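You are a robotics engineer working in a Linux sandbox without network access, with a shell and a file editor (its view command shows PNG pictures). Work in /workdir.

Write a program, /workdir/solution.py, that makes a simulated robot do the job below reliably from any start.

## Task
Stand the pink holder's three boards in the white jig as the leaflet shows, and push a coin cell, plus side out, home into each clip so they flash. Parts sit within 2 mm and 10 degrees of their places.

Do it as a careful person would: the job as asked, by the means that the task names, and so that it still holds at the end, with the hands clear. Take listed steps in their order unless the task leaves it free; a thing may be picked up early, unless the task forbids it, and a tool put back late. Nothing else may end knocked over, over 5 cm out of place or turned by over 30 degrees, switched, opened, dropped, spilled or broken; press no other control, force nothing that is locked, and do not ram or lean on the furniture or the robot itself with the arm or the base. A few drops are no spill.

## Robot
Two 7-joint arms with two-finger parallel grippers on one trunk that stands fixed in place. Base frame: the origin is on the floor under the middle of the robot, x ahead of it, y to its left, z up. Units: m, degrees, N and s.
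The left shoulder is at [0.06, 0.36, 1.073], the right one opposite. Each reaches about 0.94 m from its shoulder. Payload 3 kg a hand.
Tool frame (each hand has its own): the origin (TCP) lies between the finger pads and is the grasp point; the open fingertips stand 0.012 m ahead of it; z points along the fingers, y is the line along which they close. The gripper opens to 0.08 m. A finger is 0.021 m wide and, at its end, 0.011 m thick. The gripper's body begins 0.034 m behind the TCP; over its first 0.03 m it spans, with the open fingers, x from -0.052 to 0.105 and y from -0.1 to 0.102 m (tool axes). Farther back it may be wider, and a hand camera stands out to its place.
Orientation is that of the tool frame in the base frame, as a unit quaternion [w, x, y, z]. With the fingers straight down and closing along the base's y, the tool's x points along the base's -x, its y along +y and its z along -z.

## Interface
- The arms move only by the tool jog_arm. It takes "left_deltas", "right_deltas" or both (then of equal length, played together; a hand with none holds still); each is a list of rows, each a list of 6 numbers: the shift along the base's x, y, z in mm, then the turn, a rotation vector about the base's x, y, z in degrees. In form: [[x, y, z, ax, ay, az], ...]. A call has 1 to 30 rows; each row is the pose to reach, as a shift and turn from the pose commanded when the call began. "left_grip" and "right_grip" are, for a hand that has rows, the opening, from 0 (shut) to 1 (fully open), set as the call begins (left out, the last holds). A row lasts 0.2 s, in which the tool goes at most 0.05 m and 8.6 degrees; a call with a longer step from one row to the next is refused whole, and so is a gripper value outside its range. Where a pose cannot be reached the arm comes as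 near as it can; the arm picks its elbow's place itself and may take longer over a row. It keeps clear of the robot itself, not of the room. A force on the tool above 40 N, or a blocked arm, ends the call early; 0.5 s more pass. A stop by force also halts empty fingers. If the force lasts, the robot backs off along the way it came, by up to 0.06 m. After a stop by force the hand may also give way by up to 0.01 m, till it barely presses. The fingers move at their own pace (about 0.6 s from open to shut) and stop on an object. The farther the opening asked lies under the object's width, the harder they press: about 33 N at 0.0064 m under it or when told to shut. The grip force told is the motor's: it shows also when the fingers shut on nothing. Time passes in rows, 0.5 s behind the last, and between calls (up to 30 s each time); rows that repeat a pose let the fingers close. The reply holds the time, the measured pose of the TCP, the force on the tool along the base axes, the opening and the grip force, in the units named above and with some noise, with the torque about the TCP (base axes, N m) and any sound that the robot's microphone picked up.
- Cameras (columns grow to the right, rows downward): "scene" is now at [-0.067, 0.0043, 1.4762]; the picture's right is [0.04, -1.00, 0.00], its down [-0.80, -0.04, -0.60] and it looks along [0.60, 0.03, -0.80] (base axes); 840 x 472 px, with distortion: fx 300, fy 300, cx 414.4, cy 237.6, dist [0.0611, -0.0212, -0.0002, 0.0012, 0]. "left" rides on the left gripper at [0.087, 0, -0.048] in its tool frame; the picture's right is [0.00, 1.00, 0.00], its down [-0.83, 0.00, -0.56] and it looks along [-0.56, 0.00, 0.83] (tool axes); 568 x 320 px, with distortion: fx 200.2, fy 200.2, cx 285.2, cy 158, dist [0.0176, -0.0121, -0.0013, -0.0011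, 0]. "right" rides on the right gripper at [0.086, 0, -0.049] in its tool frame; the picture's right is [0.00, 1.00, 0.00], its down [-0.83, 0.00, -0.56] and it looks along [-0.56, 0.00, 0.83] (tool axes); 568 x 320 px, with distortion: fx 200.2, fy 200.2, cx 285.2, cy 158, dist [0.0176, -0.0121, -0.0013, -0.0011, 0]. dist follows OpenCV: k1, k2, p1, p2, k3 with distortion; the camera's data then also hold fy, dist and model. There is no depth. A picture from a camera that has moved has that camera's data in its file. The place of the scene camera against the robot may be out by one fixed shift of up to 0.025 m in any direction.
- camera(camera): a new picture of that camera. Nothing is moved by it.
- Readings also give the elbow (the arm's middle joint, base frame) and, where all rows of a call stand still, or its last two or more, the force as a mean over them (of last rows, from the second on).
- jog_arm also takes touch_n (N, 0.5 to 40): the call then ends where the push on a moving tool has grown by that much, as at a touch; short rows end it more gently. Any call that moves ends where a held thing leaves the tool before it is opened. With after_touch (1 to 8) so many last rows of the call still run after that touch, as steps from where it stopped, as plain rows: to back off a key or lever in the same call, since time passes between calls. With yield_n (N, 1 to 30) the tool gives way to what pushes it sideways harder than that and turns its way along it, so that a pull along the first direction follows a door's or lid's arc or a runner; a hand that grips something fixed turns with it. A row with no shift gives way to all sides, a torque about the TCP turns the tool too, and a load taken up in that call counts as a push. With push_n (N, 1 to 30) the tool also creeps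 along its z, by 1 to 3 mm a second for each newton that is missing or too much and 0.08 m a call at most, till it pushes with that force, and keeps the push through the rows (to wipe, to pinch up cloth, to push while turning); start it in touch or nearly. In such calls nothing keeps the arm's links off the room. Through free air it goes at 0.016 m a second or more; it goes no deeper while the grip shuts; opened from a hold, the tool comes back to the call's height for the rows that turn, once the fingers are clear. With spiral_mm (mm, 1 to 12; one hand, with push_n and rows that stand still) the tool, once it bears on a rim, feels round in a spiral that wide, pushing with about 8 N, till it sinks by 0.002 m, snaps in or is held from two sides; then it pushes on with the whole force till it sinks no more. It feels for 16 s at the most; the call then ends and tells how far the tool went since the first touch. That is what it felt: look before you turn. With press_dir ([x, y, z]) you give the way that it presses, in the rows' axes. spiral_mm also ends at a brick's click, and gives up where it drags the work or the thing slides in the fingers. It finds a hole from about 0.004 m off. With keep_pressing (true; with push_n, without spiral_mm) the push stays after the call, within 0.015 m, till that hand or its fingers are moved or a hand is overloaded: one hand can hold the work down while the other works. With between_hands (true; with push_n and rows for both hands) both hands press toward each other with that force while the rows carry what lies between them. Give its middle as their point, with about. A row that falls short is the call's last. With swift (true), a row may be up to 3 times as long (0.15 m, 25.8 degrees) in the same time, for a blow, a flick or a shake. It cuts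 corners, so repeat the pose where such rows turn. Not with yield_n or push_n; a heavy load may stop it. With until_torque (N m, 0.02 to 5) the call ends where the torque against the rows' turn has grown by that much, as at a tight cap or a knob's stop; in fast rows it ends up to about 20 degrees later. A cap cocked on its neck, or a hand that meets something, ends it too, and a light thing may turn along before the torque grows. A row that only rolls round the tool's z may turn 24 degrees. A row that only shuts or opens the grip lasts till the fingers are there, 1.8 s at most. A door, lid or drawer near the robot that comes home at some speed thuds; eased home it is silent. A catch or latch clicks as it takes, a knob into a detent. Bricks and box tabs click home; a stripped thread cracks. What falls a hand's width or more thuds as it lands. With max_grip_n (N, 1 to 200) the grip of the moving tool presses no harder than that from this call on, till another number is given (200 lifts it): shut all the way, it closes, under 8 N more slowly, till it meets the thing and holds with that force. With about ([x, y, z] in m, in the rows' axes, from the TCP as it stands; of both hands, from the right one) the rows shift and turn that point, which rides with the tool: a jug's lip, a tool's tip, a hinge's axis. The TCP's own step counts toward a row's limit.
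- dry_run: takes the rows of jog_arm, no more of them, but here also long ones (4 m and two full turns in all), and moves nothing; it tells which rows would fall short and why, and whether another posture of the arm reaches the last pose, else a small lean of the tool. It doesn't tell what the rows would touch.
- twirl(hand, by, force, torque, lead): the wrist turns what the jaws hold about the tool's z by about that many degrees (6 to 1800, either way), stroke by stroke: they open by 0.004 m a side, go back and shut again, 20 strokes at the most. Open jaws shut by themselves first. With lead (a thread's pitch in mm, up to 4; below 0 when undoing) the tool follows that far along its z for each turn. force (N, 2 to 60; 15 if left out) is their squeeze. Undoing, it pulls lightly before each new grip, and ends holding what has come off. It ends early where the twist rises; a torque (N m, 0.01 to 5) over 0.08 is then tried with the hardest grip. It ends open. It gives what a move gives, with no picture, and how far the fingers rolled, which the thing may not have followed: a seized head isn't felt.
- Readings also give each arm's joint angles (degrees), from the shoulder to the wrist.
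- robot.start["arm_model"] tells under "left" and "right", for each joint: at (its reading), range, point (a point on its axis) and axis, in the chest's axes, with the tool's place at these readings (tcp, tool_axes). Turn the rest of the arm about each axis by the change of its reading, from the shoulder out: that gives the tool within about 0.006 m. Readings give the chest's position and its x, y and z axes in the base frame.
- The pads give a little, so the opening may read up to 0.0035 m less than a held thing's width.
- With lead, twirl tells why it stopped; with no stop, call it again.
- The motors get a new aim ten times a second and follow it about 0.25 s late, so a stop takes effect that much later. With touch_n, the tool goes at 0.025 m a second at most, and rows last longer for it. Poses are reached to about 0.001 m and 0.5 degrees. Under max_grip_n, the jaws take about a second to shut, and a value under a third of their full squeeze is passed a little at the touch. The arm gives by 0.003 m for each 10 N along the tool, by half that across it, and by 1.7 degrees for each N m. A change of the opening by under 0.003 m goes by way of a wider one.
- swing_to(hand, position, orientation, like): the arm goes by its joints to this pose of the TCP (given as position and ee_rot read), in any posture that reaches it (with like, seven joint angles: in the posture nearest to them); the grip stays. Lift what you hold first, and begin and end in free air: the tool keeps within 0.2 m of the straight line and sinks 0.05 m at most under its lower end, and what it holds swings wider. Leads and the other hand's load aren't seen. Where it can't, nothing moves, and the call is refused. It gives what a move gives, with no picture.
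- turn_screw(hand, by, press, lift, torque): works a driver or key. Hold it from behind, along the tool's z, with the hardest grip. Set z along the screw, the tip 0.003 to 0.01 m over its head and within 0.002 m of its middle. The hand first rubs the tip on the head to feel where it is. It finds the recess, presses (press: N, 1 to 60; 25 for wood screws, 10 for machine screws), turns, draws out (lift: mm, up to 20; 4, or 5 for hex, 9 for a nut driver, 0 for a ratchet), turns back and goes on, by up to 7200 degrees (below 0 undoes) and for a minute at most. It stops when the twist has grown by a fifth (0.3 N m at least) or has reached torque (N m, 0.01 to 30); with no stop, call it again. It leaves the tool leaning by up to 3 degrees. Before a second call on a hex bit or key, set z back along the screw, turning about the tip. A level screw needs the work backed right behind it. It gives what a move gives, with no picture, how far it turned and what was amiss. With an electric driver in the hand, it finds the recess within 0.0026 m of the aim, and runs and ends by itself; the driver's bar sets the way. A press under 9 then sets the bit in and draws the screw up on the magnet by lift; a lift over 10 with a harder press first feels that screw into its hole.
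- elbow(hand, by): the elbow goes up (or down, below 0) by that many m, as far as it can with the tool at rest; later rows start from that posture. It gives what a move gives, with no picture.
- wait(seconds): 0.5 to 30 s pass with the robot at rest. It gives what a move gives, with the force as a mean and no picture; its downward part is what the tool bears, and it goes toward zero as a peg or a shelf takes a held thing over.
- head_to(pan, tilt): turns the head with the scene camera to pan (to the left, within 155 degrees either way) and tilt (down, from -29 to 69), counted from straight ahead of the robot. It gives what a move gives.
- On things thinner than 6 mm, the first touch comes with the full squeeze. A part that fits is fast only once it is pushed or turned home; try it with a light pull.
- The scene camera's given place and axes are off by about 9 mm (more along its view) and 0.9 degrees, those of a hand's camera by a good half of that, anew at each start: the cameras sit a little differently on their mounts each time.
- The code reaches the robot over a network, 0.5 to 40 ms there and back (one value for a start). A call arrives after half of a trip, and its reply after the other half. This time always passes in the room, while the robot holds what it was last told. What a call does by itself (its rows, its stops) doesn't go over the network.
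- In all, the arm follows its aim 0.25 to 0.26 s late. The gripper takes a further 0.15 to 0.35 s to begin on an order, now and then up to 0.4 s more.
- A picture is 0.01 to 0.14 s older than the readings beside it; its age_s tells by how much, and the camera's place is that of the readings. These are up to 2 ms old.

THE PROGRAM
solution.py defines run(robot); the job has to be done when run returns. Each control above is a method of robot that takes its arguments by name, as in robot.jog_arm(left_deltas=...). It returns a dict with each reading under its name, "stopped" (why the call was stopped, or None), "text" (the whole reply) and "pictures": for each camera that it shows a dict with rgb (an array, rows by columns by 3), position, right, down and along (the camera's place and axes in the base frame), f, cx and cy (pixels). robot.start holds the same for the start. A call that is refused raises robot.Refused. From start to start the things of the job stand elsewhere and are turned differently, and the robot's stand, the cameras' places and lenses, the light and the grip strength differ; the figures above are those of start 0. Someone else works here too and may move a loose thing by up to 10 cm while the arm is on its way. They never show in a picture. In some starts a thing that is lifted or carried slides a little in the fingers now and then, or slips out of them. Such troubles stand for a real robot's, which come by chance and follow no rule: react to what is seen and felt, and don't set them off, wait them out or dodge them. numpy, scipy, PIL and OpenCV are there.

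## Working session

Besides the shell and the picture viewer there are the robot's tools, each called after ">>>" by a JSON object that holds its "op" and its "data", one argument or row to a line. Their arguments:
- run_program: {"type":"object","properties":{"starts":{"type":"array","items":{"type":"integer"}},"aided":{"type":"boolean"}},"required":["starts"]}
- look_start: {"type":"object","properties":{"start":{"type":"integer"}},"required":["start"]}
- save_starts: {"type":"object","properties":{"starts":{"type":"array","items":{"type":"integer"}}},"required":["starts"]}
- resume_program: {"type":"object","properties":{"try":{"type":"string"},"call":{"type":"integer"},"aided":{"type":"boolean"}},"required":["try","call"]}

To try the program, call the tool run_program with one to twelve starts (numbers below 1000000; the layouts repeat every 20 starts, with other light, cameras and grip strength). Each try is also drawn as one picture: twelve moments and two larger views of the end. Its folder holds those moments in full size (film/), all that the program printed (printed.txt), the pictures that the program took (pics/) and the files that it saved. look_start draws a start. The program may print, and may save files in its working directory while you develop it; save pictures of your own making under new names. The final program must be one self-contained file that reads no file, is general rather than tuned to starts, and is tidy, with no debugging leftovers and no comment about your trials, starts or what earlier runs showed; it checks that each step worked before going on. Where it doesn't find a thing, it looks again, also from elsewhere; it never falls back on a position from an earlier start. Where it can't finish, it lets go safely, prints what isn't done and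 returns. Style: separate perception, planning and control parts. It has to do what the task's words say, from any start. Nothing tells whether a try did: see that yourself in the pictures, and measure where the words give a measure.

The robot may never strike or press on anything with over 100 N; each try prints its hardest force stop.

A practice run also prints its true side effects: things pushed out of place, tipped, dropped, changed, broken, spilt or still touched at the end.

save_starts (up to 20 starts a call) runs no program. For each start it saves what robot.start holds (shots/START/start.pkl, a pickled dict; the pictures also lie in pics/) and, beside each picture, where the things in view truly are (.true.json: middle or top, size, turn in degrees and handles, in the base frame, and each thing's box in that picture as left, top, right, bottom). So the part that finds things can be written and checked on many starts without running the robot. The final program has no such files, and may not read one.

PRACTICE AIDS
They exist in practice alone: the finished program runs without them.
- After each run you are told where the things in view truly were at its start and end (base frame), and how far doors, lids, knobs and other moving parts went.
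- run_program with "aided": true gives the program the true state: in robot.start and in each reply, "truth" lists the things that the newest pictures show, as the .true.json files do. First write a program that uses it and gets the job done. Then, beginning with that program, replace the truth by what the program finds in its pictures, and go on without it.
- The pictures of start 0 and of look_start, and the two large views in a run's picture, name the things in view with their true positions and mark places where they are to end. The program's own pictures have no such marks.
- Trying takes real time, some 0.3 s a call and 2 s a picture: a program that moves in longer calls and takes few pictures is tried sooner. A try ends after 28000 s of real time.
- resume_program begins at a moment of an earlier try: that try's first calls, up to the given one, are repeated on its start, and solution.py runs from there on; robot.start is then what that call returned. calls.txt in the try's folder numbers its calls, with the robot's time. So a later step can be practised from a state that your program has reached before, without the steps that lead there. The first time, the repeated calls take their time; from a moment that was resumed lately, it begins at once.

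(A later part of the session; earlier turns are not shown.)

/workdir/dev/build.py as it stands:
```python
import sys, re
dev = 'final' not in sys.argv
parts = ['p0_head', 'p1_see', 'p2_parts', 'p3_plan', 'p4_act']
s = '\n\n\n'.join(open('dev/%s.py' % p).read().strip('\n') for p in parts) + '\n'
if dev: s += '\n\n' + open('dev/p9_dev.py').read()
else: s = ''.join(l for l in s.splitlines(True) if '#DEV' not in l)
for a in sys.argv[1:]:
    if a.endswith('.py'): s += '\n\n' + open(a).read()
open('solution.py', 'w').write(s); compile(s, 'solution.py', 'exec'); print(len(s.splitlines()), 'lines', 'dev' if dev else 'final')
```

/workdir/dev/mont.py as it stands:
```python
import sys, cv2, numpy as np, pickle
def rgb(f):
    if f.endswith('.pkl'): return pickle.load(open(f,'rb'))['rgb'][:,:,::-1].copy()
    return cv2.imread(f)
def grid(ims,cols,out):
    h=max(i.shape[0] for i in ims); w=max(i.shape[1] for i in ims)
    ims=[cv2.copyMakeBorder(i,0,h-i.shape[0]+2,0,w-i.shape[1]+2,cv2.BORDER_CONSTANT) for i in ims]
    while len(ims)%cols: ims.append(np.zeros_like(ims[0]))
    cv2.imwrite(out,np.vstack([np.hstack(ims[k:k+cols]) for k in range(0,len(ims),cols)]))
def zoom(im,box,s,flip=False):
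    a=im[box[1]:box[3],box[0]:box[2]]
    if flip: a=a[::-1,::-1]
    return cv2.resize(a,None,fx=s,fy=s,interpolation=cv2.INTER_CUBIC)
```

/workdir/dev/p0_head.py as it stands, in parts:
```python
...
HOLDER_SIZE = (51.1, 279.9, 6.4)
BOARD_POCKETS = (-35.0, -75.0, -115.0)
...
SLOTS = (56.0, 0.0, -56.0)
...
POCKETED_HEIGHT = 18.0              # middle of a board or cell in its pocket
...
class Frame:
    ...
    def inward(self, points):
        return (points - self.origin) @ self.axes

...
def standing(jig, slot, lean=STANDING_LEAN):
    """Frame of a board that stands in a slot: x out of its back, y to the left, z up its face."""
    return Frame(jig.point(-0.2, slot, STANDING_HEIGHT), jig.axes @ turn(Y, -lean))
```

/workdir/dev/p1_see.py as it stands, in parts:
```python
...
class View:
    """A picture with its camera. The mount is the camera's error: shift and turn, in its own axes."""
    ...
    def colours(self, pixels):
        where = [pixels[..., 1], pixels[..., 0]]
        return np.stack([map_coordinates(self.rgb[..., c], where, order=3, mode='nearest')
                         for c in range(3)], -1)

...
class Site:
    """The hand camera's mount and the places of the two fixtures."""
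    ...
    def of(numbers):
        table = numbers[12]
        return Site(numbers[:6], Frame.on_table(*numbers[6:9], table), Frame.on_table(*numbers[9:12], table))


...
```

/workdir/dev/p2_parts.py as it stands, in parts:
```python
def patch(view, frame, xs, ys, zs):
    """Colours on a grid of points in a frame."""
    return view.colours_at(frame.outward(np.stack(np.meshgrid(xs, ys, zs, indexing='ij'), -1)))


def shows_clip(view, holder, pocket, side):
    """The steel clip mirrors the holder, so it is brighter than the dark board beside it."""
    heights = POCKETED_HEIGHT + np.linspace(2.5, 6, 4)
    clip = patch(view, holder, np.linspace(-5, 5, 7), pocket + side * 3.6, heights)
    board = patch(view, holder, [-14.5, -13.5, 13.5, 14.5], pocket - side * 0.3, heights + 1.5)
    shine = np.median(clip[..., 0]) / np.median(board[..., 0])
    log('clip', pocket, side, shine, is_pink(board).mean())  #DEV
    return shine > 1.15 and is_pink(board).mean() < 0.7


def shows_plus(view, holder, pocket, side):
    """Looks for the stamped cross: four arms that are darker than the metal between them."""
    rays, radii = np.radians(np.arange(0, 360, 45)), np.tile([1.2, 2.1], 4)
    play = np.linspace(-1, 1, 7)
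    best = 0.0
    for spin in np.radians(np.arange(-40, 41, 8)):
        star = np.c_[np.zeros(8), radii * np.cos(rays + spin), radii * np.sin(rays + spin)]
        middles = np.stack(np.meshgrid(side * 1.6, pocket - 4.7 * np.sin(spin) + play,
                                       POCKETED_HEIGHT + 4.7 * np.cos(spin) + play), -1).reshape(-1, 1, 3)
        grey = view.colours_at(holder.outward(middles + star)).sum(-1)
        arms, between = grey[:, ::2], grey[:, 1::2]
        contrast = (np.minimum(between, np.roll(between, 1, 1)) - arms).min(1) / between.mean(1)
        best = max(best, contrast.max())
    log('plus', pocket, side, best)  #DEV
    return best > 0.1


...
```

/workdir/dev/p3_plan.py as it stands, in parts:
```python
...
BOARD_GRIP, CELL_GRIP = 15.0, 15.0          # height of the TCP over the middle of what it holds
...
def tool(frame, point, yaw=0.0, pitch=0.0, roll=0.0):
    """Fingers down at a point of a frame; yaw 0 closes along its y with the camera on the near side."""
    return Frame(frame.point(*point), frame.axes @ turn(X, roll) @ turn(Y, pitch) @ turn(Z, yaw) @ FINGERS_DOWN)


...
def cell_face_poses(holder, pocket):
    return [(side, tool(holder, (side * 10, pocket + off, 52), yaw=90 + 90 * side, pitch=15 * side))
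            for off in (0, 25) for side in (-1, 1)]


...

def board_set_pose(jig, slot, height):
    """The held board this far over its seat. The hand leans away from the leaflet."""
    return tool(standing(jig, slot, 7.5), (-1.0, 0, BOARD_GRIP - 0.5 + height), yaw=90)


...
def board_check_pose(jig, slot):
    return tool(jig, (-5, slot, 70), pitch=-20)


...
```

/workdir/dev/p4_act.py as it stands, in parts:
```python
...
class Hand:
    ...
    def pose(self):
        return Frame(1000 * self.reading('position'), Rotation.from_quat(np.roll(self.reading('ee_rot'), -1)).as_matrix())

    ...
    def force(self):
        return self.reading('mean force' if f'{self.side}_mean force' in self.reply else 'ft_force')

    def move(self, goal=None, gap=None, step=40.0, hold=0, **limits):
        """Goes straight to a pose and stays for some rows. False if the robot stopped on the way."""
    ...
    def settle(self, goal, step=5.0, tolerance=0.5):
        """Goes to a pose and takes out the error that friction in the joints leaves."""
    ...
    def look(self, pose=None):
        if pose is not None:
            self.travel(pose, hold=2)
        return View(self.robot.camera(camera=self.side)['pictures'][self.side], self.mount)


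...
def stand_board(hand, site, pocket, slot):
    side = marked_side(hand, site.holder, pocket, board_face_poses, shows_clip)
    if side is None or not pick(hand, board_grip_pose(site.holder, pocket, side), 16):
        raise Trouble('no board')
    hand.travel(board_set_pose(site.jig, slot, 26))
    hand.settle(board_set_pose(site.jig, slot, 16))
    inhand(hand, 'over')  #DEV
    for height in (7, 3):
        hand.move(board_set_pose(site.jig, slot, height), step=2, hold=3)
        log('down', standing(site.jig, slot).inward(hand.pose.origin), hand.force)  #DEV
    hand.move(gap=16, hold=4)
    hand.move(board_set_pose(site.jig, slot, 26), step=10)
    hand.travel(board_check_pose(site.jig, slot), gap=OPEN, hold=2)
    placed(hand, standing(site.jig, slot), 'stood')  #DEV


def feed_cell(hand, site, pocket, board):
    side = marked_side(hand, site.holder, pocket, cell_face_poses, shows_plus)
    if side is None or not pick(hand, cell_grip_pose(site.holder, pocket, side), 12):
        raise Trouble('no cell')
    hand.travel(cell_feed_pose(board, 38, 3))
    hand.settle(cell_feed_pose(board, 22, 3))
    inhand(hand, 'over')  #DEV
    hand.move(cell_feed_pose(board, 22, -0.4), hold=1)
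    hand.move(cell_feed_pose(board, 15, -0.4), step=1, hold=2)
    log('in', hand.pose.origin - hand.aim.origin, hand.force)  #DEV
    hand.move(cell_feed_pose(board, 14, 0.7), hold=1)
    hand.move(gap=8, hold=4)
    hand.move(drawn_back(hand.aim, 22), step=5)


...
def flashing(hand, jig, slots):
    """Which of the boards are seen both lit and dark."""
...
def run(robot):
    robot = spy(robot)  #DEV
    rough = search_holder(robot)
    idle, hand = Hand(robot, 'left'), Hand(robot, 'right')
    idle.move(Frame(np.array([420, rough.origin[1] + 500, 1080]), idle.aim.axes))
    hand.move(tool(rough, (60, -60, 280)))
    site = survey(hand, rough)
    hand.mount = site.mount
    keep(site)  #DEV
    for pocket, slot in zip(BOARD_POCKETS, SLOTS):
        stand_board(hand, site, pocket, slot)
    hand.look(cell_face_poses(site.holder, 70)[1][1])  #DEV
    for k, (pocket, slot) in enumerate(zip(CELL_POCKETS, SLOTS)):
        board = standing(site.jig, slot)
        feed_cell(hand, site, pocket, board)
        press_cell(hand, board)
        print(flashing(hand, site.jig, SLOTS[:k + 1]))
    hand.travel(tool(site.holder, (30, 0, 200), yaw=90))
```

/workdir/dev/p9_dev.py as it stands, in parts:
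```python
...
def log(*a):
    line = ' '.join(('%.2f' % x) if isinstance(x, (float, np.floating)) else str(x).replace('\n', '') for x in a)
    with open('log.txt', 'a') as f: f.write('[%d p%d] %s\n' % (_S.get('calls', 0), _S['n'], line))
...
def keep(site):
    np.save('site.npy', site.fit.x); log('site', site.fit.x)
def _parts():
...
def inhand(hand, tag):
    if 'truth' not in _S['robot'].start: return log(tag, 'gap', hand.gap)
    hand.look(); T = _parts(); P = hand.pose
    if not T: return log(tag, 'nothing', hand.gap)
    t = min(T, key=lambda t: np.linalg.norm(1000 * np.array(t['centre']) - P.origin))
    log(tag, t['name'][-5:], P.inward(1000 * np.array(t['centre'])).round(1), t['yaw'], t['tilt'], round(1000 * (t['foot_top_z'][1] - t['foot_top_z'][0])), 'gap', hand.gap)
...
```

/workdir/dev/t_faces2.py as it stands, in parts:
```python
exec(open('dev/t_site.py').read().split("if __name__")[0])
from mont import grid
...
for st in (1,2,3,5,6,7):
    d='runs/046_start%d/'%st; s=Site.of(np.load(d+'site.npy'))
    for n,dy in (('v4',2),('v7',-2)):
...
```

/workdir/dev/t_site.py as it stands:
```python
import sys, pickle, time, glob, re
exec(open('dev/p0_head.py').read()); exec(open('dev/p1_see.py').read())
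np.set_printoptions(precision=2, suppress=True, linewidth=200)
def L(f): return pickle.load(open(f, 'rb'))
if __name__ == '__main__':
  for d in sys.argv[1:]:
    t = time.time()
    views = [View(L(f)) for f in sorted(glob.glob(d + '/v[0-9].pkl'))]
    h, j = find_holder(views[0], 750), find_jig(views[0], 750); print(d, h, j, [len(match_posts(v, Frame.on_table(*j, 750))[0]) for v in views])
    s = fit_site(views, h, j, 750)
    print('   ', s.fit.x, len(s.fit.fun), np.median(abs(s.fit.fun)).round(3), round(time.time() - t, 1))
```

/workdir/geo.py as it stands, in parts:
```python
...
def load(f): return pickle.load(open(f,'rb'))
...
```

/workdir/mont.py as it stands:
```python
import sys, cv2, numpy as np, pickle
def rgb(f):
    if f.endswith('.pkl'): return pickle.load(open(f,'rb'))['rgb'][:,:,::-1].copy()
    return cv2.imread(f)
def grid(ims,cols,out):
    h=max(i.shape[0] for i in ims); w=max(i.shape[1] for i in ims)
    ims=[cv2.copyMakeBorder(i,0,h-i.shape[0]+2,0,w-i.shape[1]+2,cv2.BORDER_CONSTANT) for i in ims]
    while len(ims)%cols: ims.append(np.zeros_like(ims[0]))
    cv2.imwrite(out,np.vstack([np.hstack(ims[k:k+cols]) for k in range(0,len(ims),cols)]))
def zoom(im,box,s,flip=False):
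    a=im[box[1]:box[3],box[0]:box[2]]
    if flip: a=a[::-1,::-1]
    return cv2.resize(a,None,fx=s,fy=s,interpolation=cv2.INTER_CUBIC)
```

>>> {"op": "run_program", "data": {
  "starts": [4,9],
  "aided": true
}}

```text
start 4: the program crashed; ended at 81 s after 51 calls; force stops 0; side effects: none; picture: runs/048_start4/film.png
truly, at the start (base frame, m): flasher board middle [0.36, 0.03, 0.768], turned 0.0 degrees; fresh coin cell middle [0.36, 0.18, 0.768], turned -90.0 degrees; flasher board middle [0.36, -0.01, 0.768], turned -180.0 degrees; fresh coin cell middle [0.36, 0.135, 0.768], turned -90.0 degrees; flasher board middle [0.36, -0.05, 0.768], turned 0.0 degrees; fresh coin cell middle [0.36, 0.09, 0.768], turned -90.0 degrees; leaflet middle [0.594, 0.062, 0.883], turned -89.0 degrees; strip of 11 circuit boards middle [0.745, 0.418, 0.774], turned 87.0 degrees; strip of 13 circuit boards middle [0.766, 0.383, 0.777], turned 74.0 degrees; strip of 14 circuit boards middle [0.772, 0.314, 0.753], turned -93.0 degrees
truly, at the end (base frame, m): flasher board middle [0.453, 0.121, 0.776], turned -90.0 degrees; fresh coin cell middle [0.36, 0.18, 0.768], turned -90.0 degrees; flasher board middle [0.36, -0.01, 0.768], turned -180.0 degrees; fresh coin cell middle [0.36, 0.135, 0.768], turned -90.0 degrees; flasher board middle [0.36, -0.05, 0.768], turned 0.0 degrees; fresh coin cell middle [0.36, 0.09, 0.768], turned -90.0 degrees; leaflet middle [0.595, 0.062, 0.883], turned -89.0 degrees; plug charger middle [0.565, 0.635, 0.762], turned 105.0 degrees; strip of 9 circuit boards middle [0.714, 0.604, 0.757], turned 107.0 degrees
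Traceback (most recent call last):
  File "solution.py", line 649, in run
    stand_board(hand, site, pocket, slot)
    ~~~~~~~~~~~^^^^^^^^^^^^^^^^^^^^^^^^^^
  File "solution.py", line 576, in stand_board
    raise Trouble('no board')
<run_path>.Trouble: no board

start 9: the program crashed; ended at 86 s after 55 calls; force stops 0; side effects: none; picture: runs/048_start9/film.png
truly, at the start (base frame, m): flasher board middle [0.31, -0.02, 0.768], turned 0.0 degrees; fresh coin cell middle [0.31, 0.13, 0.768], turned -90.0 degrees; fresh coin cell middle [0.31, 0.085, 0.768], turned -90.0 degrees; flasher board middle [0.31, -0.1, 0.768], turned 0.0 degrees; fresh coin cell middle [0.31, 0.04, 0.768], turned -90.0 degrees; leaflet middle [0.571, 0.015, 0.883], turned -90.0 degrees; strip of 14 circuit boards middle [0.722, 0.264, 0.753], turned -93.0 degrees; strip of 13 circuit boards middle [0.716, 0.333, 0.777], turned 74.0 degrees; strip of 13 circuit boards middle [0.735, 0.293, 0.759], turned 88.0 degrees; strip of 13 circuit boards middle [0.737, 0.304, 0.765], turned -94.0 degrees; strip of 11 circuit boards middle [0.695, 0.368, 0.774], turned 87.0 degrees; strip of 14 circuit boards middle [0.743, 0.3, 0.753], turned -92.0 degrees; strip of 14 circuit boards middle [0.729, 0.341, 0.766], turned -91.0 degrees; parts tray middle [0.76, -0.06, 0.767], turned 87.0 degrees; strip of 14 circuit boards middle [0.74, 0.335, 0.759], turned 91.0 degrees; strip of 14 circuit boards middle [0.721, 0.369, 0.762], turned 94.0 degrees
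truly, at the end (base frame, m): fresh coin cell middle [0.31, 0.13, 0.768], turned -90.0 degrees; flasher board middle [0.31, -0.059, 0.768], turned -180.0 degrees; fresh coin cell middle [0.31, 0.085, 0.768], turned -90.0 degrees; flasher board middle [0.31, -0.1, 0.768], turned 0.0 degrees; fresh coin cell middle [0.31, 0.04, 0.768], turned -90.0 degrees; leaflet middle [0.571, 0.015, 0.883], turned -90.0 degrees; plug charger middle [0.515, 0.585, 0.762], turned 105.0 degrees; strip of 9 circuit boards middle [0.664, 0.555, 0.757], turned 107.0 degrees; strip of 9 circuit boards middle [0.68, 0.485, 0.753], turned 100.0 degrees; strip of 11 circuit boards middle [0.699, 0.483, 0.766], turned 120.0 degrees; strip of 8 circuit boards middle [0.695, 0.518, 0.757], turned -77.0 degrees; strip of 12 circuit boards middle [0.69, 0.539, 0.753], turned -77.0 degrees; strip of 10 circuit boards middle [0.699, 0.492, 0.759], turned -78.0 degrees; strip of 11 circuit boards middle [0.695, 0.368, 0.774], turned 87.0 degrees
Traceback (most recent call last):
  File "solution.py", line 649, in run
    stand_board(hand, site, pocket, slot)
    ~~~~~~~~~~~^^^^^^^^^^^^^^^^^^^^^^^^^^
  File "solution.py", line 576, in stand_board
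    raise Trouble('no board')
<run_path>.Trouble: no board
```

```bash
cd /workdir; cat runs/048_start4/log.txt runs/048_start9/log.txt; python - <<'E'
from mont import *
d='runs/048_start4/'
grid([rgb(d+'p%d.pkl'%n) for n in [10,14,15,16,17,18]],3,'tmp/a.png')
E
```

```text
[21 p9] site [ -0.8   -2.23   2.49   0.24  -0.41  -0.49 359.78  64.68   0.1  454.64  64.71   0.13 749.69]
[23 p10] clip -35.00 -1 1.32 0.00
[28 p11] grip board [-0.3 -0.3 14.9] 0.00 90 21 gap 5.00
[30 p12] lift board [-0.2 -0.2 14.1] 0.00 90 21 gap 5.00
[34 p13] over board [ 0.3  0.3 14.4] -90.00 98 22 gap 5.00
[35 p13] down [-2.54  0.2  22.72] [0.12 0.13 0.17]
[36 p13] down [-1.92 -0.3  17.24] [-2.16  0.84  0.9 ]
[40 p14] stood [('board', [-1.3, 0.3, 0.1], 91)]
[42 p15] clip -75.00 -1 0.58 0.00
[45 p16] clip -75.00 1 0.92 0.00
[48 p17] clip -75.00 -1 0.66 0.00
[51 p18] clip -75.00 1 0.94 0.00
[21 p9] site [  5.38  -0.6    2.54  -0.63   0.29  -0.41 310.16  14.96  -0.01 405.12  14.86   0.02 750.22]
[23 p10] clip -35.00 -1 1.38 0.00
[31 p11] grip board [ 0.3 -0.3 14.1] 0.00 91 21 gap 5.10
[33 p12] lift board [-0.2 -0.2 13.9] 0.00 91 21 gap 5.10
[38 p13] over board [ 0.1 -0.1 14.1] -90.00 98 22 gap 5.10
[39 p13] down [-2.16  0.65 22.36] [-1.26 -0.7   2.69]
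[40 p13] down [-2.37  0.55 18.76] [-2.77  0.05  0.63]
[44 p14] stood [('board', [-1.9, 1.1, -0.3], 92)]
[46 p15] clip -75.00 -1 0.63 0.00
[49 p16] clip -75.00 1 0.87 0.00
[52 p17] clip -75.00 -1 0.66 0.00
[55 p18] clip -75.00 1 0.95 0.00
```

View /workdir/tmp/a.png

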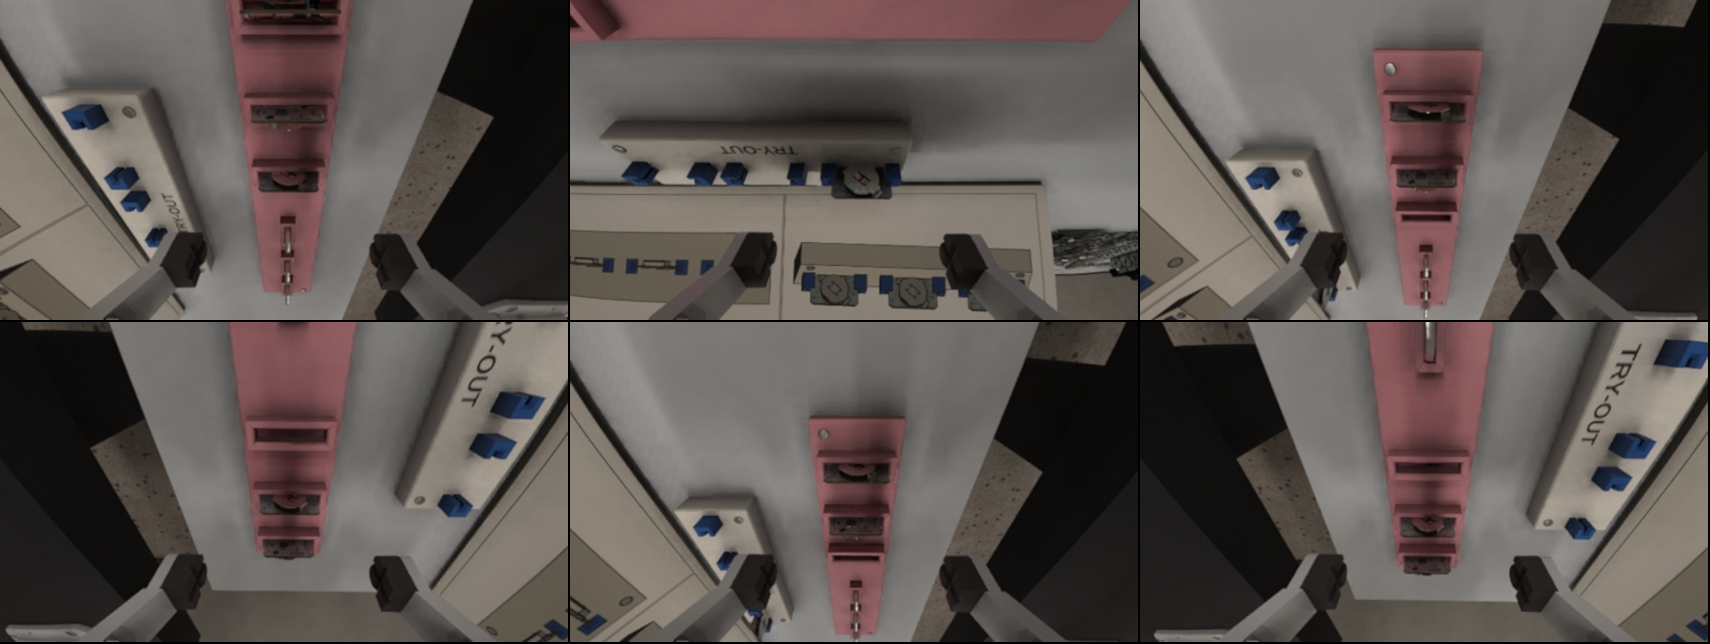

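```bash
cd /workdir; cat > dev/t_marks.py <<'E'
exec(open('dev/t_site.py').read().split("if __name__")[0])
exec(open('dev/p2_parts.py').read())
def f(view, holder, pocket, side):
    heights = POCKETED_HEIGHT + np.linspace(2.5, 6, 4)
    clip = patch(view, holder, np.linspace(-5, 5, 7), pocket + side * 3.6, heights).reshape(-1,3)
    board = patch(view, holder, [-14.5, -13.5, 13.5, 14.5], pocket - side * 0.3, heights + 1.5).reshape(-1,3)
    plate = patch(view, holder, [-23.5, 23.5], pocket+np.linspace(-8,8,5), 6.4).reshape(-1,3)
    h=lambda c: np.median(np.log(c[:,0]/c[:,1]))
    return np.array([h(clip),h(board),h(plate),(h(clip)-h(board))/(h(plate)-h(board))])
for st in (1,2,3,5,6,7):
    d='runs/046_start%d/'%st; s=Site.of(np.load(d+'site.npy'))
    V=lambda n: View(L(d+n+'.pkl'),s.mount)
    print(st, *[f(V(n),s.holder,y,sd) for n,sd in (('v4',1),('v7',-1)) for y in BOARD_POCKETS][:5])
for st in (4,9):
    d='runs/048_start%d/'%st; s=Site.of(np.load(d+'site.npy'))
    V=lambda n: View(L(d+'p%d.pkl'%n),s.mount)
    print(st, *[f(V(n),s.holder,y,sd) for n,y,sd in ((10,-35,-1),(15,-75,-1),(16,-75,1),(17,-75,-1),(18,-75,1),(15,-35,-1),(16,-35,1))])
E
python dev/t_marks.py
```

```text
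1 [0.18 0.16 0.42 0.09] [0.42 0.24 0.44 0.91] [0.18 0.13 0.41 0.2 ] [0.43 0.22 0.39 1.23] [0.22 0.2  0.41 0.1 ]
2 [ 0.08  0.11  0.36 -0.09] [0.35 0.14 0.35 0.96] [ 0.03  0.03  0.34 -0.  ] [0.36 0.16 0.33 1.14] [ 0.02  0.14  0.35 -0.59]
3 [0.1  0.09 0.38 0.06] [0.38 0.14 0.38 1.03] [0.19 0.13 0.37 0.27] [0.4  0.17 0.36 1.23] [ 0.12  0.16  0.37 -0.16]
5 [0.24 0.21 0.48 0.09] [0.48 0.28 0.48 1.01] [0.29 0.25 0.47 0.2 ] [0.51 0.29 0.46 1.25] [ 0.3   0.31  0.48 -0.03]
6 [0.14 0.13 0.46 0.04] [0.44 0.16 0.43 1.02] [0.24 0.2  0.43 0.18] [0.44 0.19 0.38 1.3 ] [ 0.14  0.23  0.41 -0.48]
7 [0.17 0.15 0.43 0.07] [0.43 0.21 0.42 1.02] [0.22 0.18 0.41 0.14] [0.48 0.25 0.41 1.43] [ 0.15  0.24  0.43 -0.49]
4 [0.49 0.21 0.42 1.32] [0.2  0.2  0.43 0.04] [0.53 0.11 0.45 1.23] [ 0.23  0.23  0.42 -0.  ] [0.5  0.13 0.44 1.18] [0.44 0.41 0.42 3.41] [ 0.58  0.42  0.44 13.09]
9 [0.48 0.19 0.42 1.25] [0.22 0.17 0.42 0.19] [0.49 0.11 0.43 1.18] [ 0.21  0.24  0.42 -0.14] [0.48 0.15 0.42 1.21] [0.44 0.4  0.41 3.23] [ 0.52  0.48  0.43 -0.74]
```

```bash
cd /workdir; python - <<'E'
s=open('dev/p2_parts.py').read()
a=s.index('def shows_clip'); b=s.index('def shows_plus')
s=s[:a]+'''def pinkness(colours):
    return np.median(np.log(np.maximum(colours[..., 0], 1) / np.maximum(colours[..., 1], 1)))


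def shows_clip(view, holder, pocket, side):
    """The steel clip mirrors the holder, so it looks pink and the board beside it does not."""
    heights = POCKETED_HEIGHT + np.linspace(2.5, 6, 4)
    clip = pinkness(patch(view, holder, np.linspace(-5, 5, 7), pocket + side * 3.6, heights))
    board = pinkness(patch(view, holder, [-14.5, -13.5, 13.5, 14.5], pocket - side * 0.3, heights + 1.5))
    plate = pinkness(patch(view, holder, [-23.5, 23.5], pocket + np.linspace(-8, 8, 5), HOLDER_SIZE[2]))
    log('clip', pocket, side, clip, board, plate)  #DEV
    return plate - board > 0.1 and clip - board > 0.55 * (plate - board)


'''+s[b:]
open('dev/p2_parts.py','w').write(s)
s=open('dev/p4_act.py').read()
s=s.replace('22, -0.4)','22, -0.8)').replace('15, -0.4)','15, -0.8)')
open('dev/p4_act.py','w').write(s)
E
python dev/build.py
```

```text
702 lines dev
```

>>> {"op": "run_program", "data": {
  "starts": [4,9,10,11],
  "aided": true
}}

```text
start 4: the program ran to its end; ended at 469 s after 264 calls; force stops 0; side effects: none; picture: runs/049_start4/film.png
truly, at the start (base frame, m): flasher board middle [0.36, 0.03, 0.768], turned 0.0 degrees; fresh coin cell middle [0.36, 0.18, 0.768], turned -90.0 degrees; flasher board middle [0.36, -0.01, 0.768], turned -180.0 degrees; fresh coin cell middle [0.36, 0.135, 0.768], turned -90.0 degrees; flasher board middle [0.36, -0.05, 0.768], turned 0.0 degrees; fresh coin cell middle [0.36, 0.09, 0.768], turned -90.0 degrees; leaflet middle [0.594, 0.062, 0.883], turned -89.0 degrees; strip of 11 circuit boards middle [0.745, 0.418, 0.774], turned 87.0 degrees; strip of 13 circuit boards middle [0.766, 0.383, 0.777], turned 74.0 degrees; strip of 14 circuit boards middle [0.772, 0.314, 0.753], turned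 -93.0 degrees
truly, at the end (base frame, m): flasher board middle [0.453, 0.121, 0.776], turned -90.0 degrees; fresh coin cell middle [0.452, 0.122, 0.776], turned -87.0 degrees; flasher board middle [0.453, 0.065, 0.776], turned -90.0 degrees; fresh coin cell middle [0.452, 0.066, 0.776], turned -90.0 degrees; flasher board middle [0.453, 0.009, 0.776], turned -90.0 degrees; fresh coin cell middle [0.452, 0.01, 0.776], turned -88.0 degrees; leaflet middle [0.594, 0.062, 0.883], turned -89.0 degrees; plug charger middle [0.565, 0.635, 0.762], turned 105.0 degrees; strip of 9 circuit boards middle [0.714, 0.604, 0.757], turned 107.0 degrees
[ True]
[ True  True]
[ True  True  True]

start 9: the program ran to its end; ended at 413 s after 237 calls; force stops 0; side effects: none; picture: runs/049_start9/film.png
truly, at the start (base frame, m): flasher board middle [0.31, -0.02, 0.768], turned 0.0 degrees; fresh coin cell middle [0.31, 0.13, 0.768], turned -90.0 degrees; fresh coin cell middle [0.31, 0.085, 0.768], turned -90.0 degrees; flasher board middle [0.31, -0.1, 0.768], turned 0.0 degrees; fresh coin cell middle [0.31, 0.04, 0.768], turned -90.0 degrees; leaflet middle [0.571, 0.015, 0.883], turned -90.0 degrees; strip of 14 circuit boards middle [0.722, 0.264, 0.753], turned -93.0 degrees; strip of 13 circuit boards middle [0.716, 0.333, 0.777], turned 74.0 degrees; strip of 13 circuit boards middle [0.735, 0.293, 0.759], turned 88.0 degrees; strip of 13 circuit boards middle [0.737, 0.304, 0.765], turned -94.0 degrees; strip of 11 circuit boards middle [0.695, 0.368, 0.774], turned 87.0 degrees; strip of 14 circuit boards middle [0.743, 0.3, 0.753], turned -92.0 degrees; strip of 14 circuit boards middle [0.729, 0.341, 0.766], turned -91.0 degrees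; parts tray middle [0.76, -0.06, 0.767], turned 87.0 degrees; strip of 14 circuit boards middle [0.74, 0.335, 0.759], turned 91.0 degrees; strip of 14 circuit boards middle [0.721, 0.369, 0.762], turned 94.0 degrees
truly, at the end (base frame, m): flasher board middle [0.403, 0.071, 0.776], turned -90.0 degrees; fresh coin cell middle [0.402, 0.072, 0.776], turned -88.0 degrees; flasher board middle [0.403, 0.015, 0.776], turned -90.0 degrees; fresh coin cell middle [0.402, 0.016, 0.777], turned -88.0 degrees; flasher board middle [0.403, -0.04, 0.776], turned -90.0 degrees; fresh coin cell middle [0.402, -0.04, 0.777], turned -89.0 degrees; leaflet middle [0.571, 0.015, 0.883], turned -90.0 degrees; plug charger middle [0.515, 0.585, 0.762], turned 105.0 degrees; strip of 9 circuit boards middle [0.664, 0.555, 0.757], turned 107.0 degrees; strip of 9 circuit boards middle [0.68, 0.485, 0.753], turned 100.0 degrees; strip of 11 circuit boards middle [0.699, 0.483, 0.766], turned 120.0 degrees; strip of 8 circuit boards middle [0.695, 0.518, 0.757], turned -77.0 degrees; strip of 12 circuit boards middle [0.69, 0.539, 0.753], turned -77.0 degrees; strip of 10 circuit boards middle [0.699, 0.492, 0.759], turned -78.0 degrees; strip of 11 circuit boards middle [0.695, 0.368, 0.774], turned 87.0 degrees
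[ True]
[ True  True]
[ True  True  True]

start 10: the program ran to its end; ended at 422 s after 241 calls; force stops 0; side effects: none; picture: runs/049_start10/film.png
truly, at the start (base frame, m): flasher board middle [0.31, 0.03, 0.768], turned 0.0 degrees; fresh coin cell middle [0.31, 0.18, 0.768], turned -90.0 degrees; fresh coin cell middle [0.31, 0.135, 0.768], turned -90.0 degrees; flasher board middle [0.31, -0.05, 0.768], turned 0.0 degrees; fresh coin cell middle [0.31, 0.09, 0.768], turned -90.0 degrees; leaflet middle [0.571, 0.065, 0.883], turned -90.0 degrees; strip of 14 circuit boards middle [0.722, 0.314, 0.753], turned -93.0 degrees; strip of 13 circuit boards middle [0.716, 0.383, 0.777], turned 74.0 degrees; strip of 13 circuit boards middle [0.737, 0.354, 0.765], turned -94.0 degrees; strip of 13 circuit boards middle [0.735, 0.343, 0.759], turned 88.0 degrees; strip of 11 circuit boards middle [0.695, 0.418, 0.774], turned 87.0 degrees; strip of 14 circuit boards middle [0.729, 0.391, 0.766], turned -91.0 degrees; strip of 14 circuit boards middle [0.742, 0.35, 0.753], turned -92.0 degrees; strip of 14 circuit boards middle [0.74, 0.385, 0.759], turned 91.0 degrees; parts tray middle [0.76, -0.01, 0.767], turned 87.0 degrees; strip of 14 circuit boards middle [0.721, 0.419, 0.762], turned 94.0 degrees
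truly, at the end (base frame, m): flasher board middle [0.403, 0.121, 0.776], turned -90.0 degrees; fresh coin cell middle [0.402, 0.122, 0.776], turned -90.0 degrees; flasher board middle [0.403, 0.066, 0.776], turned -90.0 degrees; fresh coin cell middle [0.402, 0.066, 0.776], turned -88.0 degrees; flasher board middle [0.403, 0.01, 0.776], turned -90.0 degrees; fresh coin cell middle [0.402, 0.01, 0.776], turned -88.0 degrees; leaflet middle [0.571, 0.065, 0.883], turned -90.0 degrees; plug charger middle [0.515, 0.635, 0.762], turned 105.0 degrees; strip of 9 circuit boards middle [0.664, 0.605, 0.757], turned 107.0 degrees; strip of 9 circuit boards middle [0.68, 0.535, 0.753], turned 100.0 degrees; strip of 12 circuit boards middle [0.69, 0.589, 0.753], turned -77.0 degrees; strip of 8 circuit boards middle [0.695, 0.568, 0.757], turned -77.0 degrees; strip of 11 circuit boards middle [0.699, 0.533, 0.766], turned 120.0 degrees; strip of 10 circuit boards middle [0.699, 0.542, 0.759], turned -78.0 degrees; strip of 11 circuit boards middle [0.695, 0.418, 0.774], turned 87.0 degrees
[ True]
[ True  True]
[ True  True  True]

start 11: the program ran to its end; ended at 472 s after 271 calls; force stops 0; side effects: none; picture: runs/049_start11/film.png
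truly, at the start (base frame, m): flasher board middle [0.31, 0.08, 0.768], turned 0.0 degrees; fresh coin cell middle [0.31, 0.23, 0.768], turned -90.0 degrees; flasher board middle [0.31, 0.041, 0.768], turned -180.0 degrees; fresh coin cell middle [0.31, 0.185, 0.768], turned -90.0 degrees; flasher board middle [0.31, 0.0, 0.768], turned 0.0 degrees; fresh coin cell middle [0.31, 0.14, 0.768], turned -90.0 degrees; leaflet middle [0.571, 0.115, 0.883], turned -90.0 degrees; strip of 14 circuit boards middle [0.722, 0.364, 0.753], turned -93.0 degrees; strip of 13 circuit boards middle [0.716, 0.433, 0.777], turned 74.0 degrees; strip of 11 circuit boards middle [0.694, 0.468, 0.774], turned 87.0 degrees; strip of 13 circuit boards middle [0.737, 0.404, 0.765], turned -94.0 degrees; strip of 13 circuit boards middle [0.735, 0.393, 0.759], turned 88.0 degrees; strip of 14 circuit boards middle [0.729, 0.441, 0.766], turned -91.0 degrees; strip of 14 circuit boards middle [0.742, 0.4, 0.753], turned -92.0 degrees; strip of 14 circuit boards middle [0.74, 0.435, 0.759], turned 91.0 degrees; strip of 14 circuit boards middle [0.721, 0.469, 0.762], turned 94.0 degrees
truly, at the end (base frame, m): flasher board middle [0.403, 0.172, 0.776], turned -90.0 degrees; fresh coin cell middle [0.402, 0.172, 0.776], turned -87.0 degrees; flasher board middle [0.403, 0.115, 0.776], turned -90.0 degrees; fresh coin cell middle [0.402, 0.115, 0.776], turned -88.0 degrees; flasher board middle [0.403, 0.059, 0.776], turned -90.0 degrees; fresh coin cell middle [0.402, 0.06, 0.776], turned -90.0 degrees; leaflet middle [0.571, 0.115, 0.883], turned -90.0 degrees; plug charger middle [0.515, 0.685, 0.762], turned 105.0 degrees; strip of 9 circuit boards middle [0.664, 0.655, 0.757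], turned 107.0 degrees; strip of 9 circuit boards middle [0.68, 0.585, 0.753], turned 100.0 degrees; strip of 12 circuit boards middle [0.69, 0.639, 0.753], turned -77.0 degrees; strip of 8 circuit boards middle [0.695, 0.618, 0.757], turned -77.0 degrees; strip of 11 circuit boards middle [0.699, 0.583, 0.766], turned 120.0 degrees; strip of 10 circuit boards middle [0.699, 0.592, 0.759], turned -78.0 degrees; strip of 11 circuit boards middle [0.694, 0.468, 0.774], turned 87.0 degrees
[ True]
[ True  True]
[ True  True  True]
```

```bash
cd /workdir; grep -v -e clip -e "grip " runs/049_start4/log.txt | cut -c1-170; for s in 9 10 11; do echo == $s; grep -e over -e stood -e rest -e home -e '!!' -e stopped runs/049_start$s/log.txt | cut -c1-150; grep -c stroke runs/049_start$s/log.txt; done
```

```text
[21 p9] site [ -0.68  -1.74   2.23   0.34  -0.44  -0.42 359.68  64.75   0.01 454.48  64.66  -0.02 750.09]
[31 p12] lift board [ 0.4  0.4 14.7] 0.00 91 21 gap 5.10
[38 p13] over board [ 1.  -0.2 15.3] -90.00 98 22 gap 5.10
[39 p13] down [-1.88  0.24 20.85] [-0.25  1.42  0.91]
[40 p13] down [-2.35  0.64 17.78] [0.2  0.85 1.97]
[44 p14] stood [('board', [-1.3, 0.3, -0.3], 95)]
[56 p18] lift board [-1.1 -0.2 14.9] 180.00 88 21 gap 5.00
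[63 p19] over board [ 0.   0.3 15. ] -90.00 95 22 gap 5.00
[64 p19] down [-2.23  1.44 22.39] [ 2.17 -0.26  1.33]
[65 p19] down [-1.84  0.54 16.53] [-0.05 -3.43  7.63]
[69 p20] stood [('board', [-1.3, 0.3, -0.3], 95)]
[81 p23] lift board [ 0.1  0.4 15.1] 0.00 90 21 gap 5.00
[86 p24] over board [ 0.1  0.1 14.6] -90.00 97 22 gap 5.00
[87 p24] down [-2.14  0.34 22.08] [-0.15 -0.04  0.16]
[88 p24] down [-2.05  0.34 17.45] [-2.6  -1.03  0.11]
[92 p25] stood [('board', [-1.3, 0.3, -0.3], 95)]
[98 p27] plus 115.00 -1 0.31
[106 p29] lift  cell [-0.2 -0.2 14.9] -90.00 90 20 gap 2.00
[113 p30] over  cell [-0.9  0.  15.2] -90.00 97 20 gap 2.00
[115 p30] in [ 0.46 -1.75  2.01] [-1.87 -5.2   5.61]
[120 p31] rest [('board', [-1.3, 1.3, -0.3], 94), (' cell', [9.2, 0.0, -0.3], 96)]
[127 p31] stroke 30.40 29.60 [2.19 0.54 4.31]
[131 p31] stroke 29.30 29.00 [0.45 0.19 5.84]
[135 p31] stroke 26.90 26.90 [-1.14  1.04  5.18]
[141 p31] stroke 25.00 26.20 [-3.8  -2.94  6.19]
[144 p32] home [('board', [-1.3, 0.3, -0.3], 95), (' cell', [-1.3, 1.1, 0.3], 95)]
[151 p35] lamps [[128.31 122.07  78.71]]
[154 p36] plus 70.00 -1 0.29
[161 p38] lift  cell [-0.1 -0.1 15.4] -90.00 90 19 gap 2.10
[168 p39] over  cell [-0.1  0.4 15. ] -90.00 97 20 gap 2.10
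[170 p39] in [-0.53 -0.05  0.11] [-0.89  0.02  0.02]
[175 p40] rest [('board', [-1.3, 1.3, -0.3], 94), (' cell', [9.2, 0.0, -0.4], 95)]
[178 p40] stroke 31.30 30.20 [-2.1   1.41  7.33]
[183 p40] stroke 29.90 30.00 [1.39 1.95 5.35]
[187 p40] stroke 29.40 29.30 [-0.15  1.77  2.72]
[192 p40] stroke 28.10 27.50 [-2.61 -1.37  9.16]
[197 p40] stroke 22.60 26.20 [-1.98 -4.66  9.49]
[200 p41] home [('board', [-1.3, 0.3, -0.3], 95), (' cell', [-1.3, 1.1, 0.3], 95)]
[205 p43] lamps [[ 74.79 123.18] [ 49.89 113.28]]
[208 p44] plus 25.00 -1 0.32
[215 p46] lift  cell [-0.6 -0.5 15.1] -90.00 90 19 gap 1.90
[221 p47] over  cell [-0.9 -0.1 14.4] -90.00 97 20 gap 1.90
[223 p47] in [-0.01 -0.45  0.81] [-0.2  -0.18  0.23]
[228 p48] rest [('board', [-1.3, 1.3, -0.3], 94), (' cell', [10.0, 0.7, -0.5], 94)]
[235 p48] stroke 30.20 30.30 [-0.74  0.52  6.85]
[240 p48] stroke 30.20 29.50 [-1.75  0.79  7.86]
[245 p48] stroke 29.60 29.10 [-0.54 -0.95  6.41]
[250 p48] stroke 27.90 28.00 [-0.13  2.36  4.45]
[255 p48] stroke 24.30 26.30 [-1.69 -2.88  7.03]
[258 p49] home [('board', [-1.3, 0.3, -0.3], 95), (' cell', [-1.3, 1.1, 0.2], 95)]
[263 p51] lamps [[ 72.22 143.09] [ 50.17 134.85] [ 29.4  132.59]]
== 9
[34 p13] over board [ 0.3 -0.4 14.6] -91.00 98 21 gap 5.20
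[40 p14] stood [('board', [-2.2, 0.2, -0.3], 95)]
[59 p19] over board [-0.1  0.6 14.9] -91.00 97 22 gap 5.10
[65 p20] stood [('board', [-2.0, 1.2, -0.3], 95)]
[79 p24] over board [ 0.3  0.4 14.9] -90.00 97 21 gap 5.20
[85 p25] stood [('board', [-1.8, 1.2, -0.4], 95)]
[103 p30] over  cell [-0.3  0.2 15.3] -90.00 97 20 gap 2.10
[110 p31] rest [('board', [-2.2, 0.2, -0.3], 95), (' cell', [10.1, 0.7, 1.4], 97)]
[128 p32] home [('board', [-2.2, 0.2, -0.3], 95), (' cell', [-1.3, 1.0, 1.1], 95)]
[153 p38] over  cell [-0.4 -0.  14.5] -90.00 97 20 gap 1.90
[160 p39] rest [('board', [-2.0, 0.2, -0.3], 92), (' cell', [10.7, -0.1, 0.2], 94)]
[176 p40] home [('board', [-2.0, 0.2, -0.3], 95), (' cell', [-0.5, 1.7, 0.9], 95)]
[203 p49] over  cell [ 0.3 -0.6 14.8] -90.00 97 20 gap 2.00
[210 p50] rest [('board', [-1.8, 1.2, -0.4], 95), (' cell', [10.1, 0.6, 1.0], 97)]
[231 p51] home [('board', [-1.8, 1.2, -0.4], 95), (' cell', [-0.6, 1.7, 0.7], 95)]
10
== 10
[33 p13] over board [ 0.7 -0.3 14.6] -90.00 96 22 gap 5.00
[39 p14] stood [('board', [-1.7, -0.4, -0.3], 95)]
[54 p19] over board [-0.8  0.1 13.9] -90.00 98 21 gap 5.30
[60 p20] stood [('board', [-1.7, -0.4, -0.3], 95)]
[76 p24] over board [ 0.3 -0.3 14.3] -90.00 95 21 gap 5.20
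[82 p25] stood [('board', [-1.6, -0.4, -0.3], 95)]
[105 p30] over  cell [-0.3 -0.3 16.6] -90.00 97 19 gap 1.80
[112 p31] rest [('board', [-1.7, 0.6, -0.3], 95), (' cell', [9.7, -0.4, 1.0], 97)]
[133 p32] home [('board', [-1.7, -0.4, -0.3], 95), (' cell', [-0.9, 0.6, 0.6], 95)]
[153 p38] over  cell [-0.3  0.1 15.4] -90.00 97 20 gap 2.10
[160 p39] rest [('board', [-1.7, 0.6, -0.3], 95), (' cell', [9.7, -0.5, -0.0], 96)]
[183 p40] home [('board', [-1.7, 0.6, -0.3], 95), (' cell', [-0.9, 0.6, 0.6], 95)]
[202 p46] over  cell [-0.5 -0.4 15.1] -90.00 97 20 gap 2.20
[209 p47] rest [('board', [-1.6, 0.6, -0.3], 95), (' cell', [10.4, 0.2, -0.1], 96)]
[229 p48] home [('board', [-1.6, 0.6, -0.3], 95), (' cell', [-0.9, 0.6, 0.6], 95)]
12
== 11
[39 p13] over board [ 0.6  0.4 14.3] -90.00 97 22 gap 5.30
[45 p14] stood [('board', [-1.5, -0.4, -0.2], 95)]
[64 p19] over board [ 0.3  0.3 14. ] -90.00 96 21 gap 5.30
[70 p20] stood [('board', [-1.6, 0.6, -0.2], 95)]
[84 p24] over board [-0.9 -0.1 14.5] -90.00 98 22 gap 5.30
[90 p25] stood [('board', [-2.5, -0.4, 2.9], 99)]
[113 p30] over  cell [-1.4 -0.5 15.2] -90.00 97 19 gap 1.90
[120 p31] rest [('board', [-1.5, 0.6, -0.2], 95), (' cell', [10.6, 0.3, 0.7], 97)]
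[154 p32] home [('board', [-1.5, 0.6, -0.2], 95), (' cell', [-0.7, 0.7, 0.4], 95)]
[182 p41] over  cell [-0.7  0.2 15.7] -90.00 97 20 gap 2.10
[189 p42] rest [('board', [-1.6, 0.6, -0.2], 94), (' cell', [10.6, 0.3, -0.1], 95)]
[214 p43] home [('board', [-1.6, -0.4, -0.2], 95), (' cell', [-0.0, -0.1, 0.5], 95)]
[236 p49] over  cell [ 0.5  0.1 15.9] -90.00 97 20 gap 2.30
[243 p50] rest [('board', [-1.4, -0.4, 3.8], 94), (' cell', [12.7, -0.5, -0.1], 94)]
[265 p51] home [('board', [-1.7, -0.4, -0.2], 95), (' cell', [-0.7, 0.7, 0.7], 95)]
14
```

```bash
cd /workdir; cat > dev/t_stood.py <<'E'
exec(open('dev/t_site.py').read().split("if __name__")[0])
exec(open('dev/p2_parts.py').read())
from mont import grid
ims=[]
for st in (4,9,10,11):
    d='runs/049_start%d/'%st; s=Site.of(np.load(d+'site.npy'))
    for n,y in ((14,56),(20,0),(25,-56),(20,-56)):
        v=View(L(d+'p%d.pkl'%n),s.mount)
        im=patch(v,standing(s.jig,y),[0],np.arange(25,-25,-1/7),np.arange(20,-14,-1/7))[0].transpose(1,0,2)
        im=np.clip(im*200/np.percentile(im,90),0,255).astype(np.uint8)[...,::-1].copy()
        im[int(9.3*7),::4]=(0,255,0)
        ims.append(im)
grid(ims,4,'tmp/a.png')
E
python dev/t_stood.py; grep -e down -e lamps -e plus runs/049_start11/log.txt
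```

```text
[40 p13] down [-1.96 -0.71 20.65] [-1.72 -0.03  0.32]
[41 p13] down [-2.3  -0.21 17.96] [-3.04 -0.23  0.37]
[65 p19] down [-1.65  0.39 22.22] [-0.27  0.23  0.32]
[66 p19] down [-1.93 -0.21 17.93] [-0.22  0.   -0.01]
[85 p24] down [-0.27 -0.02 24.51] [-1.18 -2.43  7.39]
[86 p24] down [ 0.54  0.88 24.64] [-3.67 -4.98 15.18]
[96 p27] plus 115.00 -1 0.32
[165 p37] lamps [[142.85 141.04 145.89 132.27  88.69]]
[168 p38] plus 70.00 -1 0.30
[219 p45] lamps [[146.18  81.59] [140.73  61.92]]
[222 p46] plus 25.00 -1 0.34
[270 p53] lamps [[ 90.07 146.74] [ 70.41 140.03] [ 39.97 138.11]]
```

View /workdir/tmp/a.png

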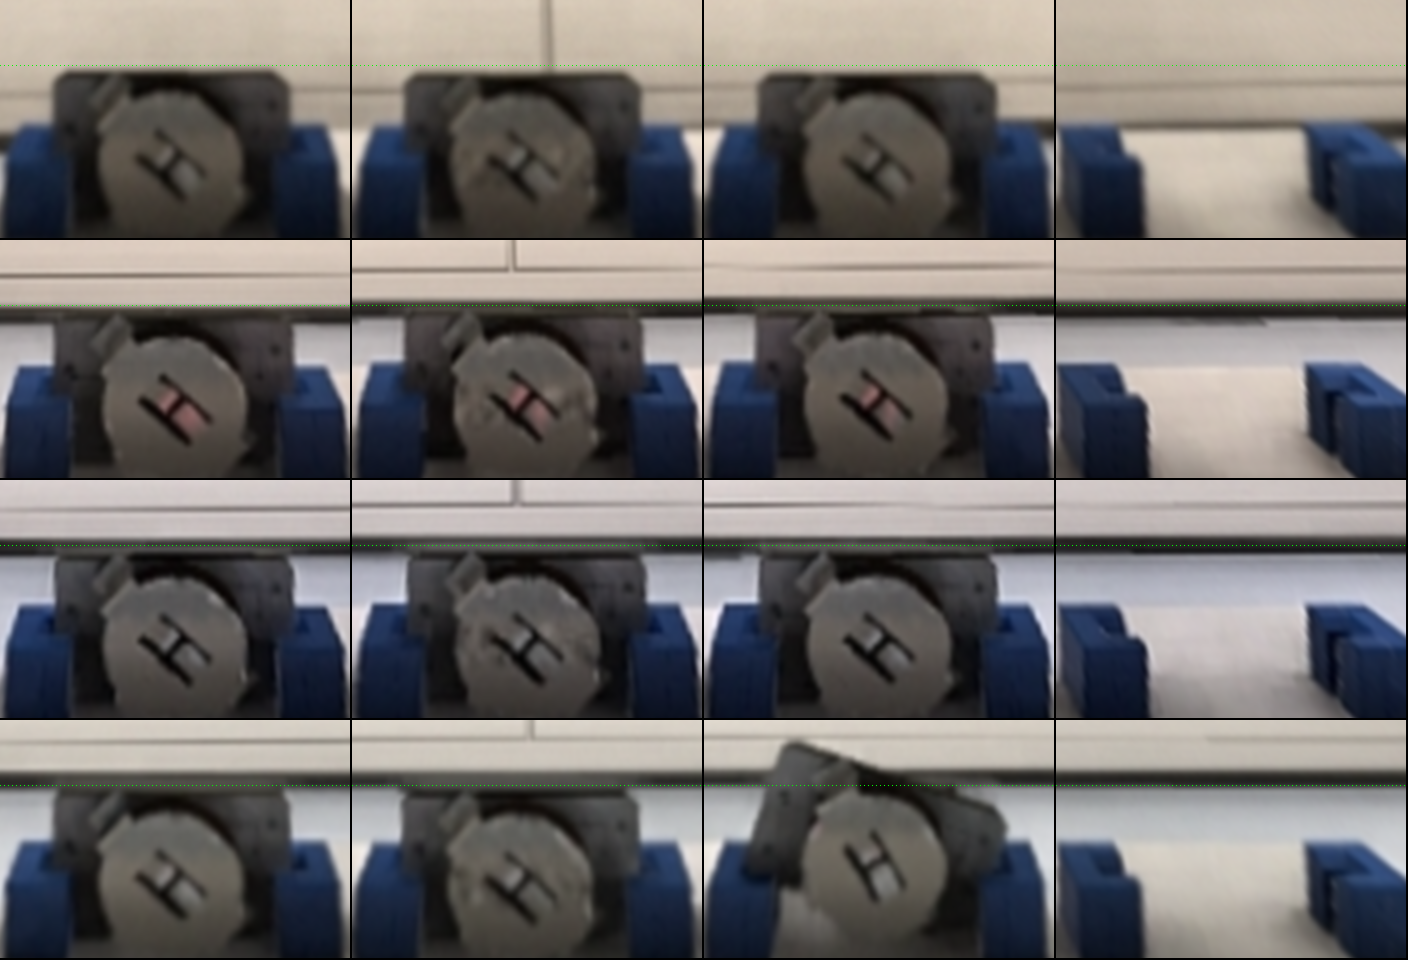

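```bash
cd /workdir; python - <<'E'
s=open('dev/p3_plan.py').read()
s=s.replace('''def board_set_pose(jig, slot, height):''','''def board_set_pose(jig, slot, height, shift=0.0):''').replace("(-1.0, 0, BOARD_GRIP - 0.5 + height)","(shift - 1.0, 0, BOARD_GRIP - 0.5 + height)")
s=s.replace("tool(jig, (-5, slot, 70), pitch=-20)","tool(jig, (22, slot, 88), pitch=-10)")
open('dev/p3_plan.py','w').write(s)
s=open('dev/p4_act.py').read()
a=s.index("    hand.settle(board_set_pose(site.jig, slot, 16))"); b=s.index("    hand.move(gap=16, hold=4)")
s=s[:a]+'''    for shift in (0, -0.9, 0.9, -1.8, 1.8):
        hand.settle(board_set_pose(site.jig, slot, 15, shift))
        inhand(hand, 'over')  #DEV
        hand.move(board_set_pose(site.jig, slot, 8, shift), step=1.5, hold=3)
        log('down', shift, standing(site.jig, slot, 7.5).inward(hand.pose.origin) - [shift - 1, 0, 22.5], hand.force)  #DEV
        if hand.force[2] < 3.5:
            break
    hand.move(board_set_pose(site.jig, slot, 4, shift), step=1.5, hold=3)
    log('deep', standing(site.jig, slot, 7.5).inward(hand.pose.origin) - [shift - 1, 0, 18.5], hand.force)  #DEV
'''+s[b:]
s=s.replace("    hand.look(cell_face_poses(site.holder, 70)[1][1])  #DEV\n","")
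s=s.replace("        print(flashing(hand, site.jig, SLOTS[:k + 1]))","        ok = flashing(hand, site.jig, SLOTS[:k + 1])\n    print(ok)")
open('dev/p4_act.py','w').write(s)
E
python dev/build.py
```

```text
706 lines dev
```

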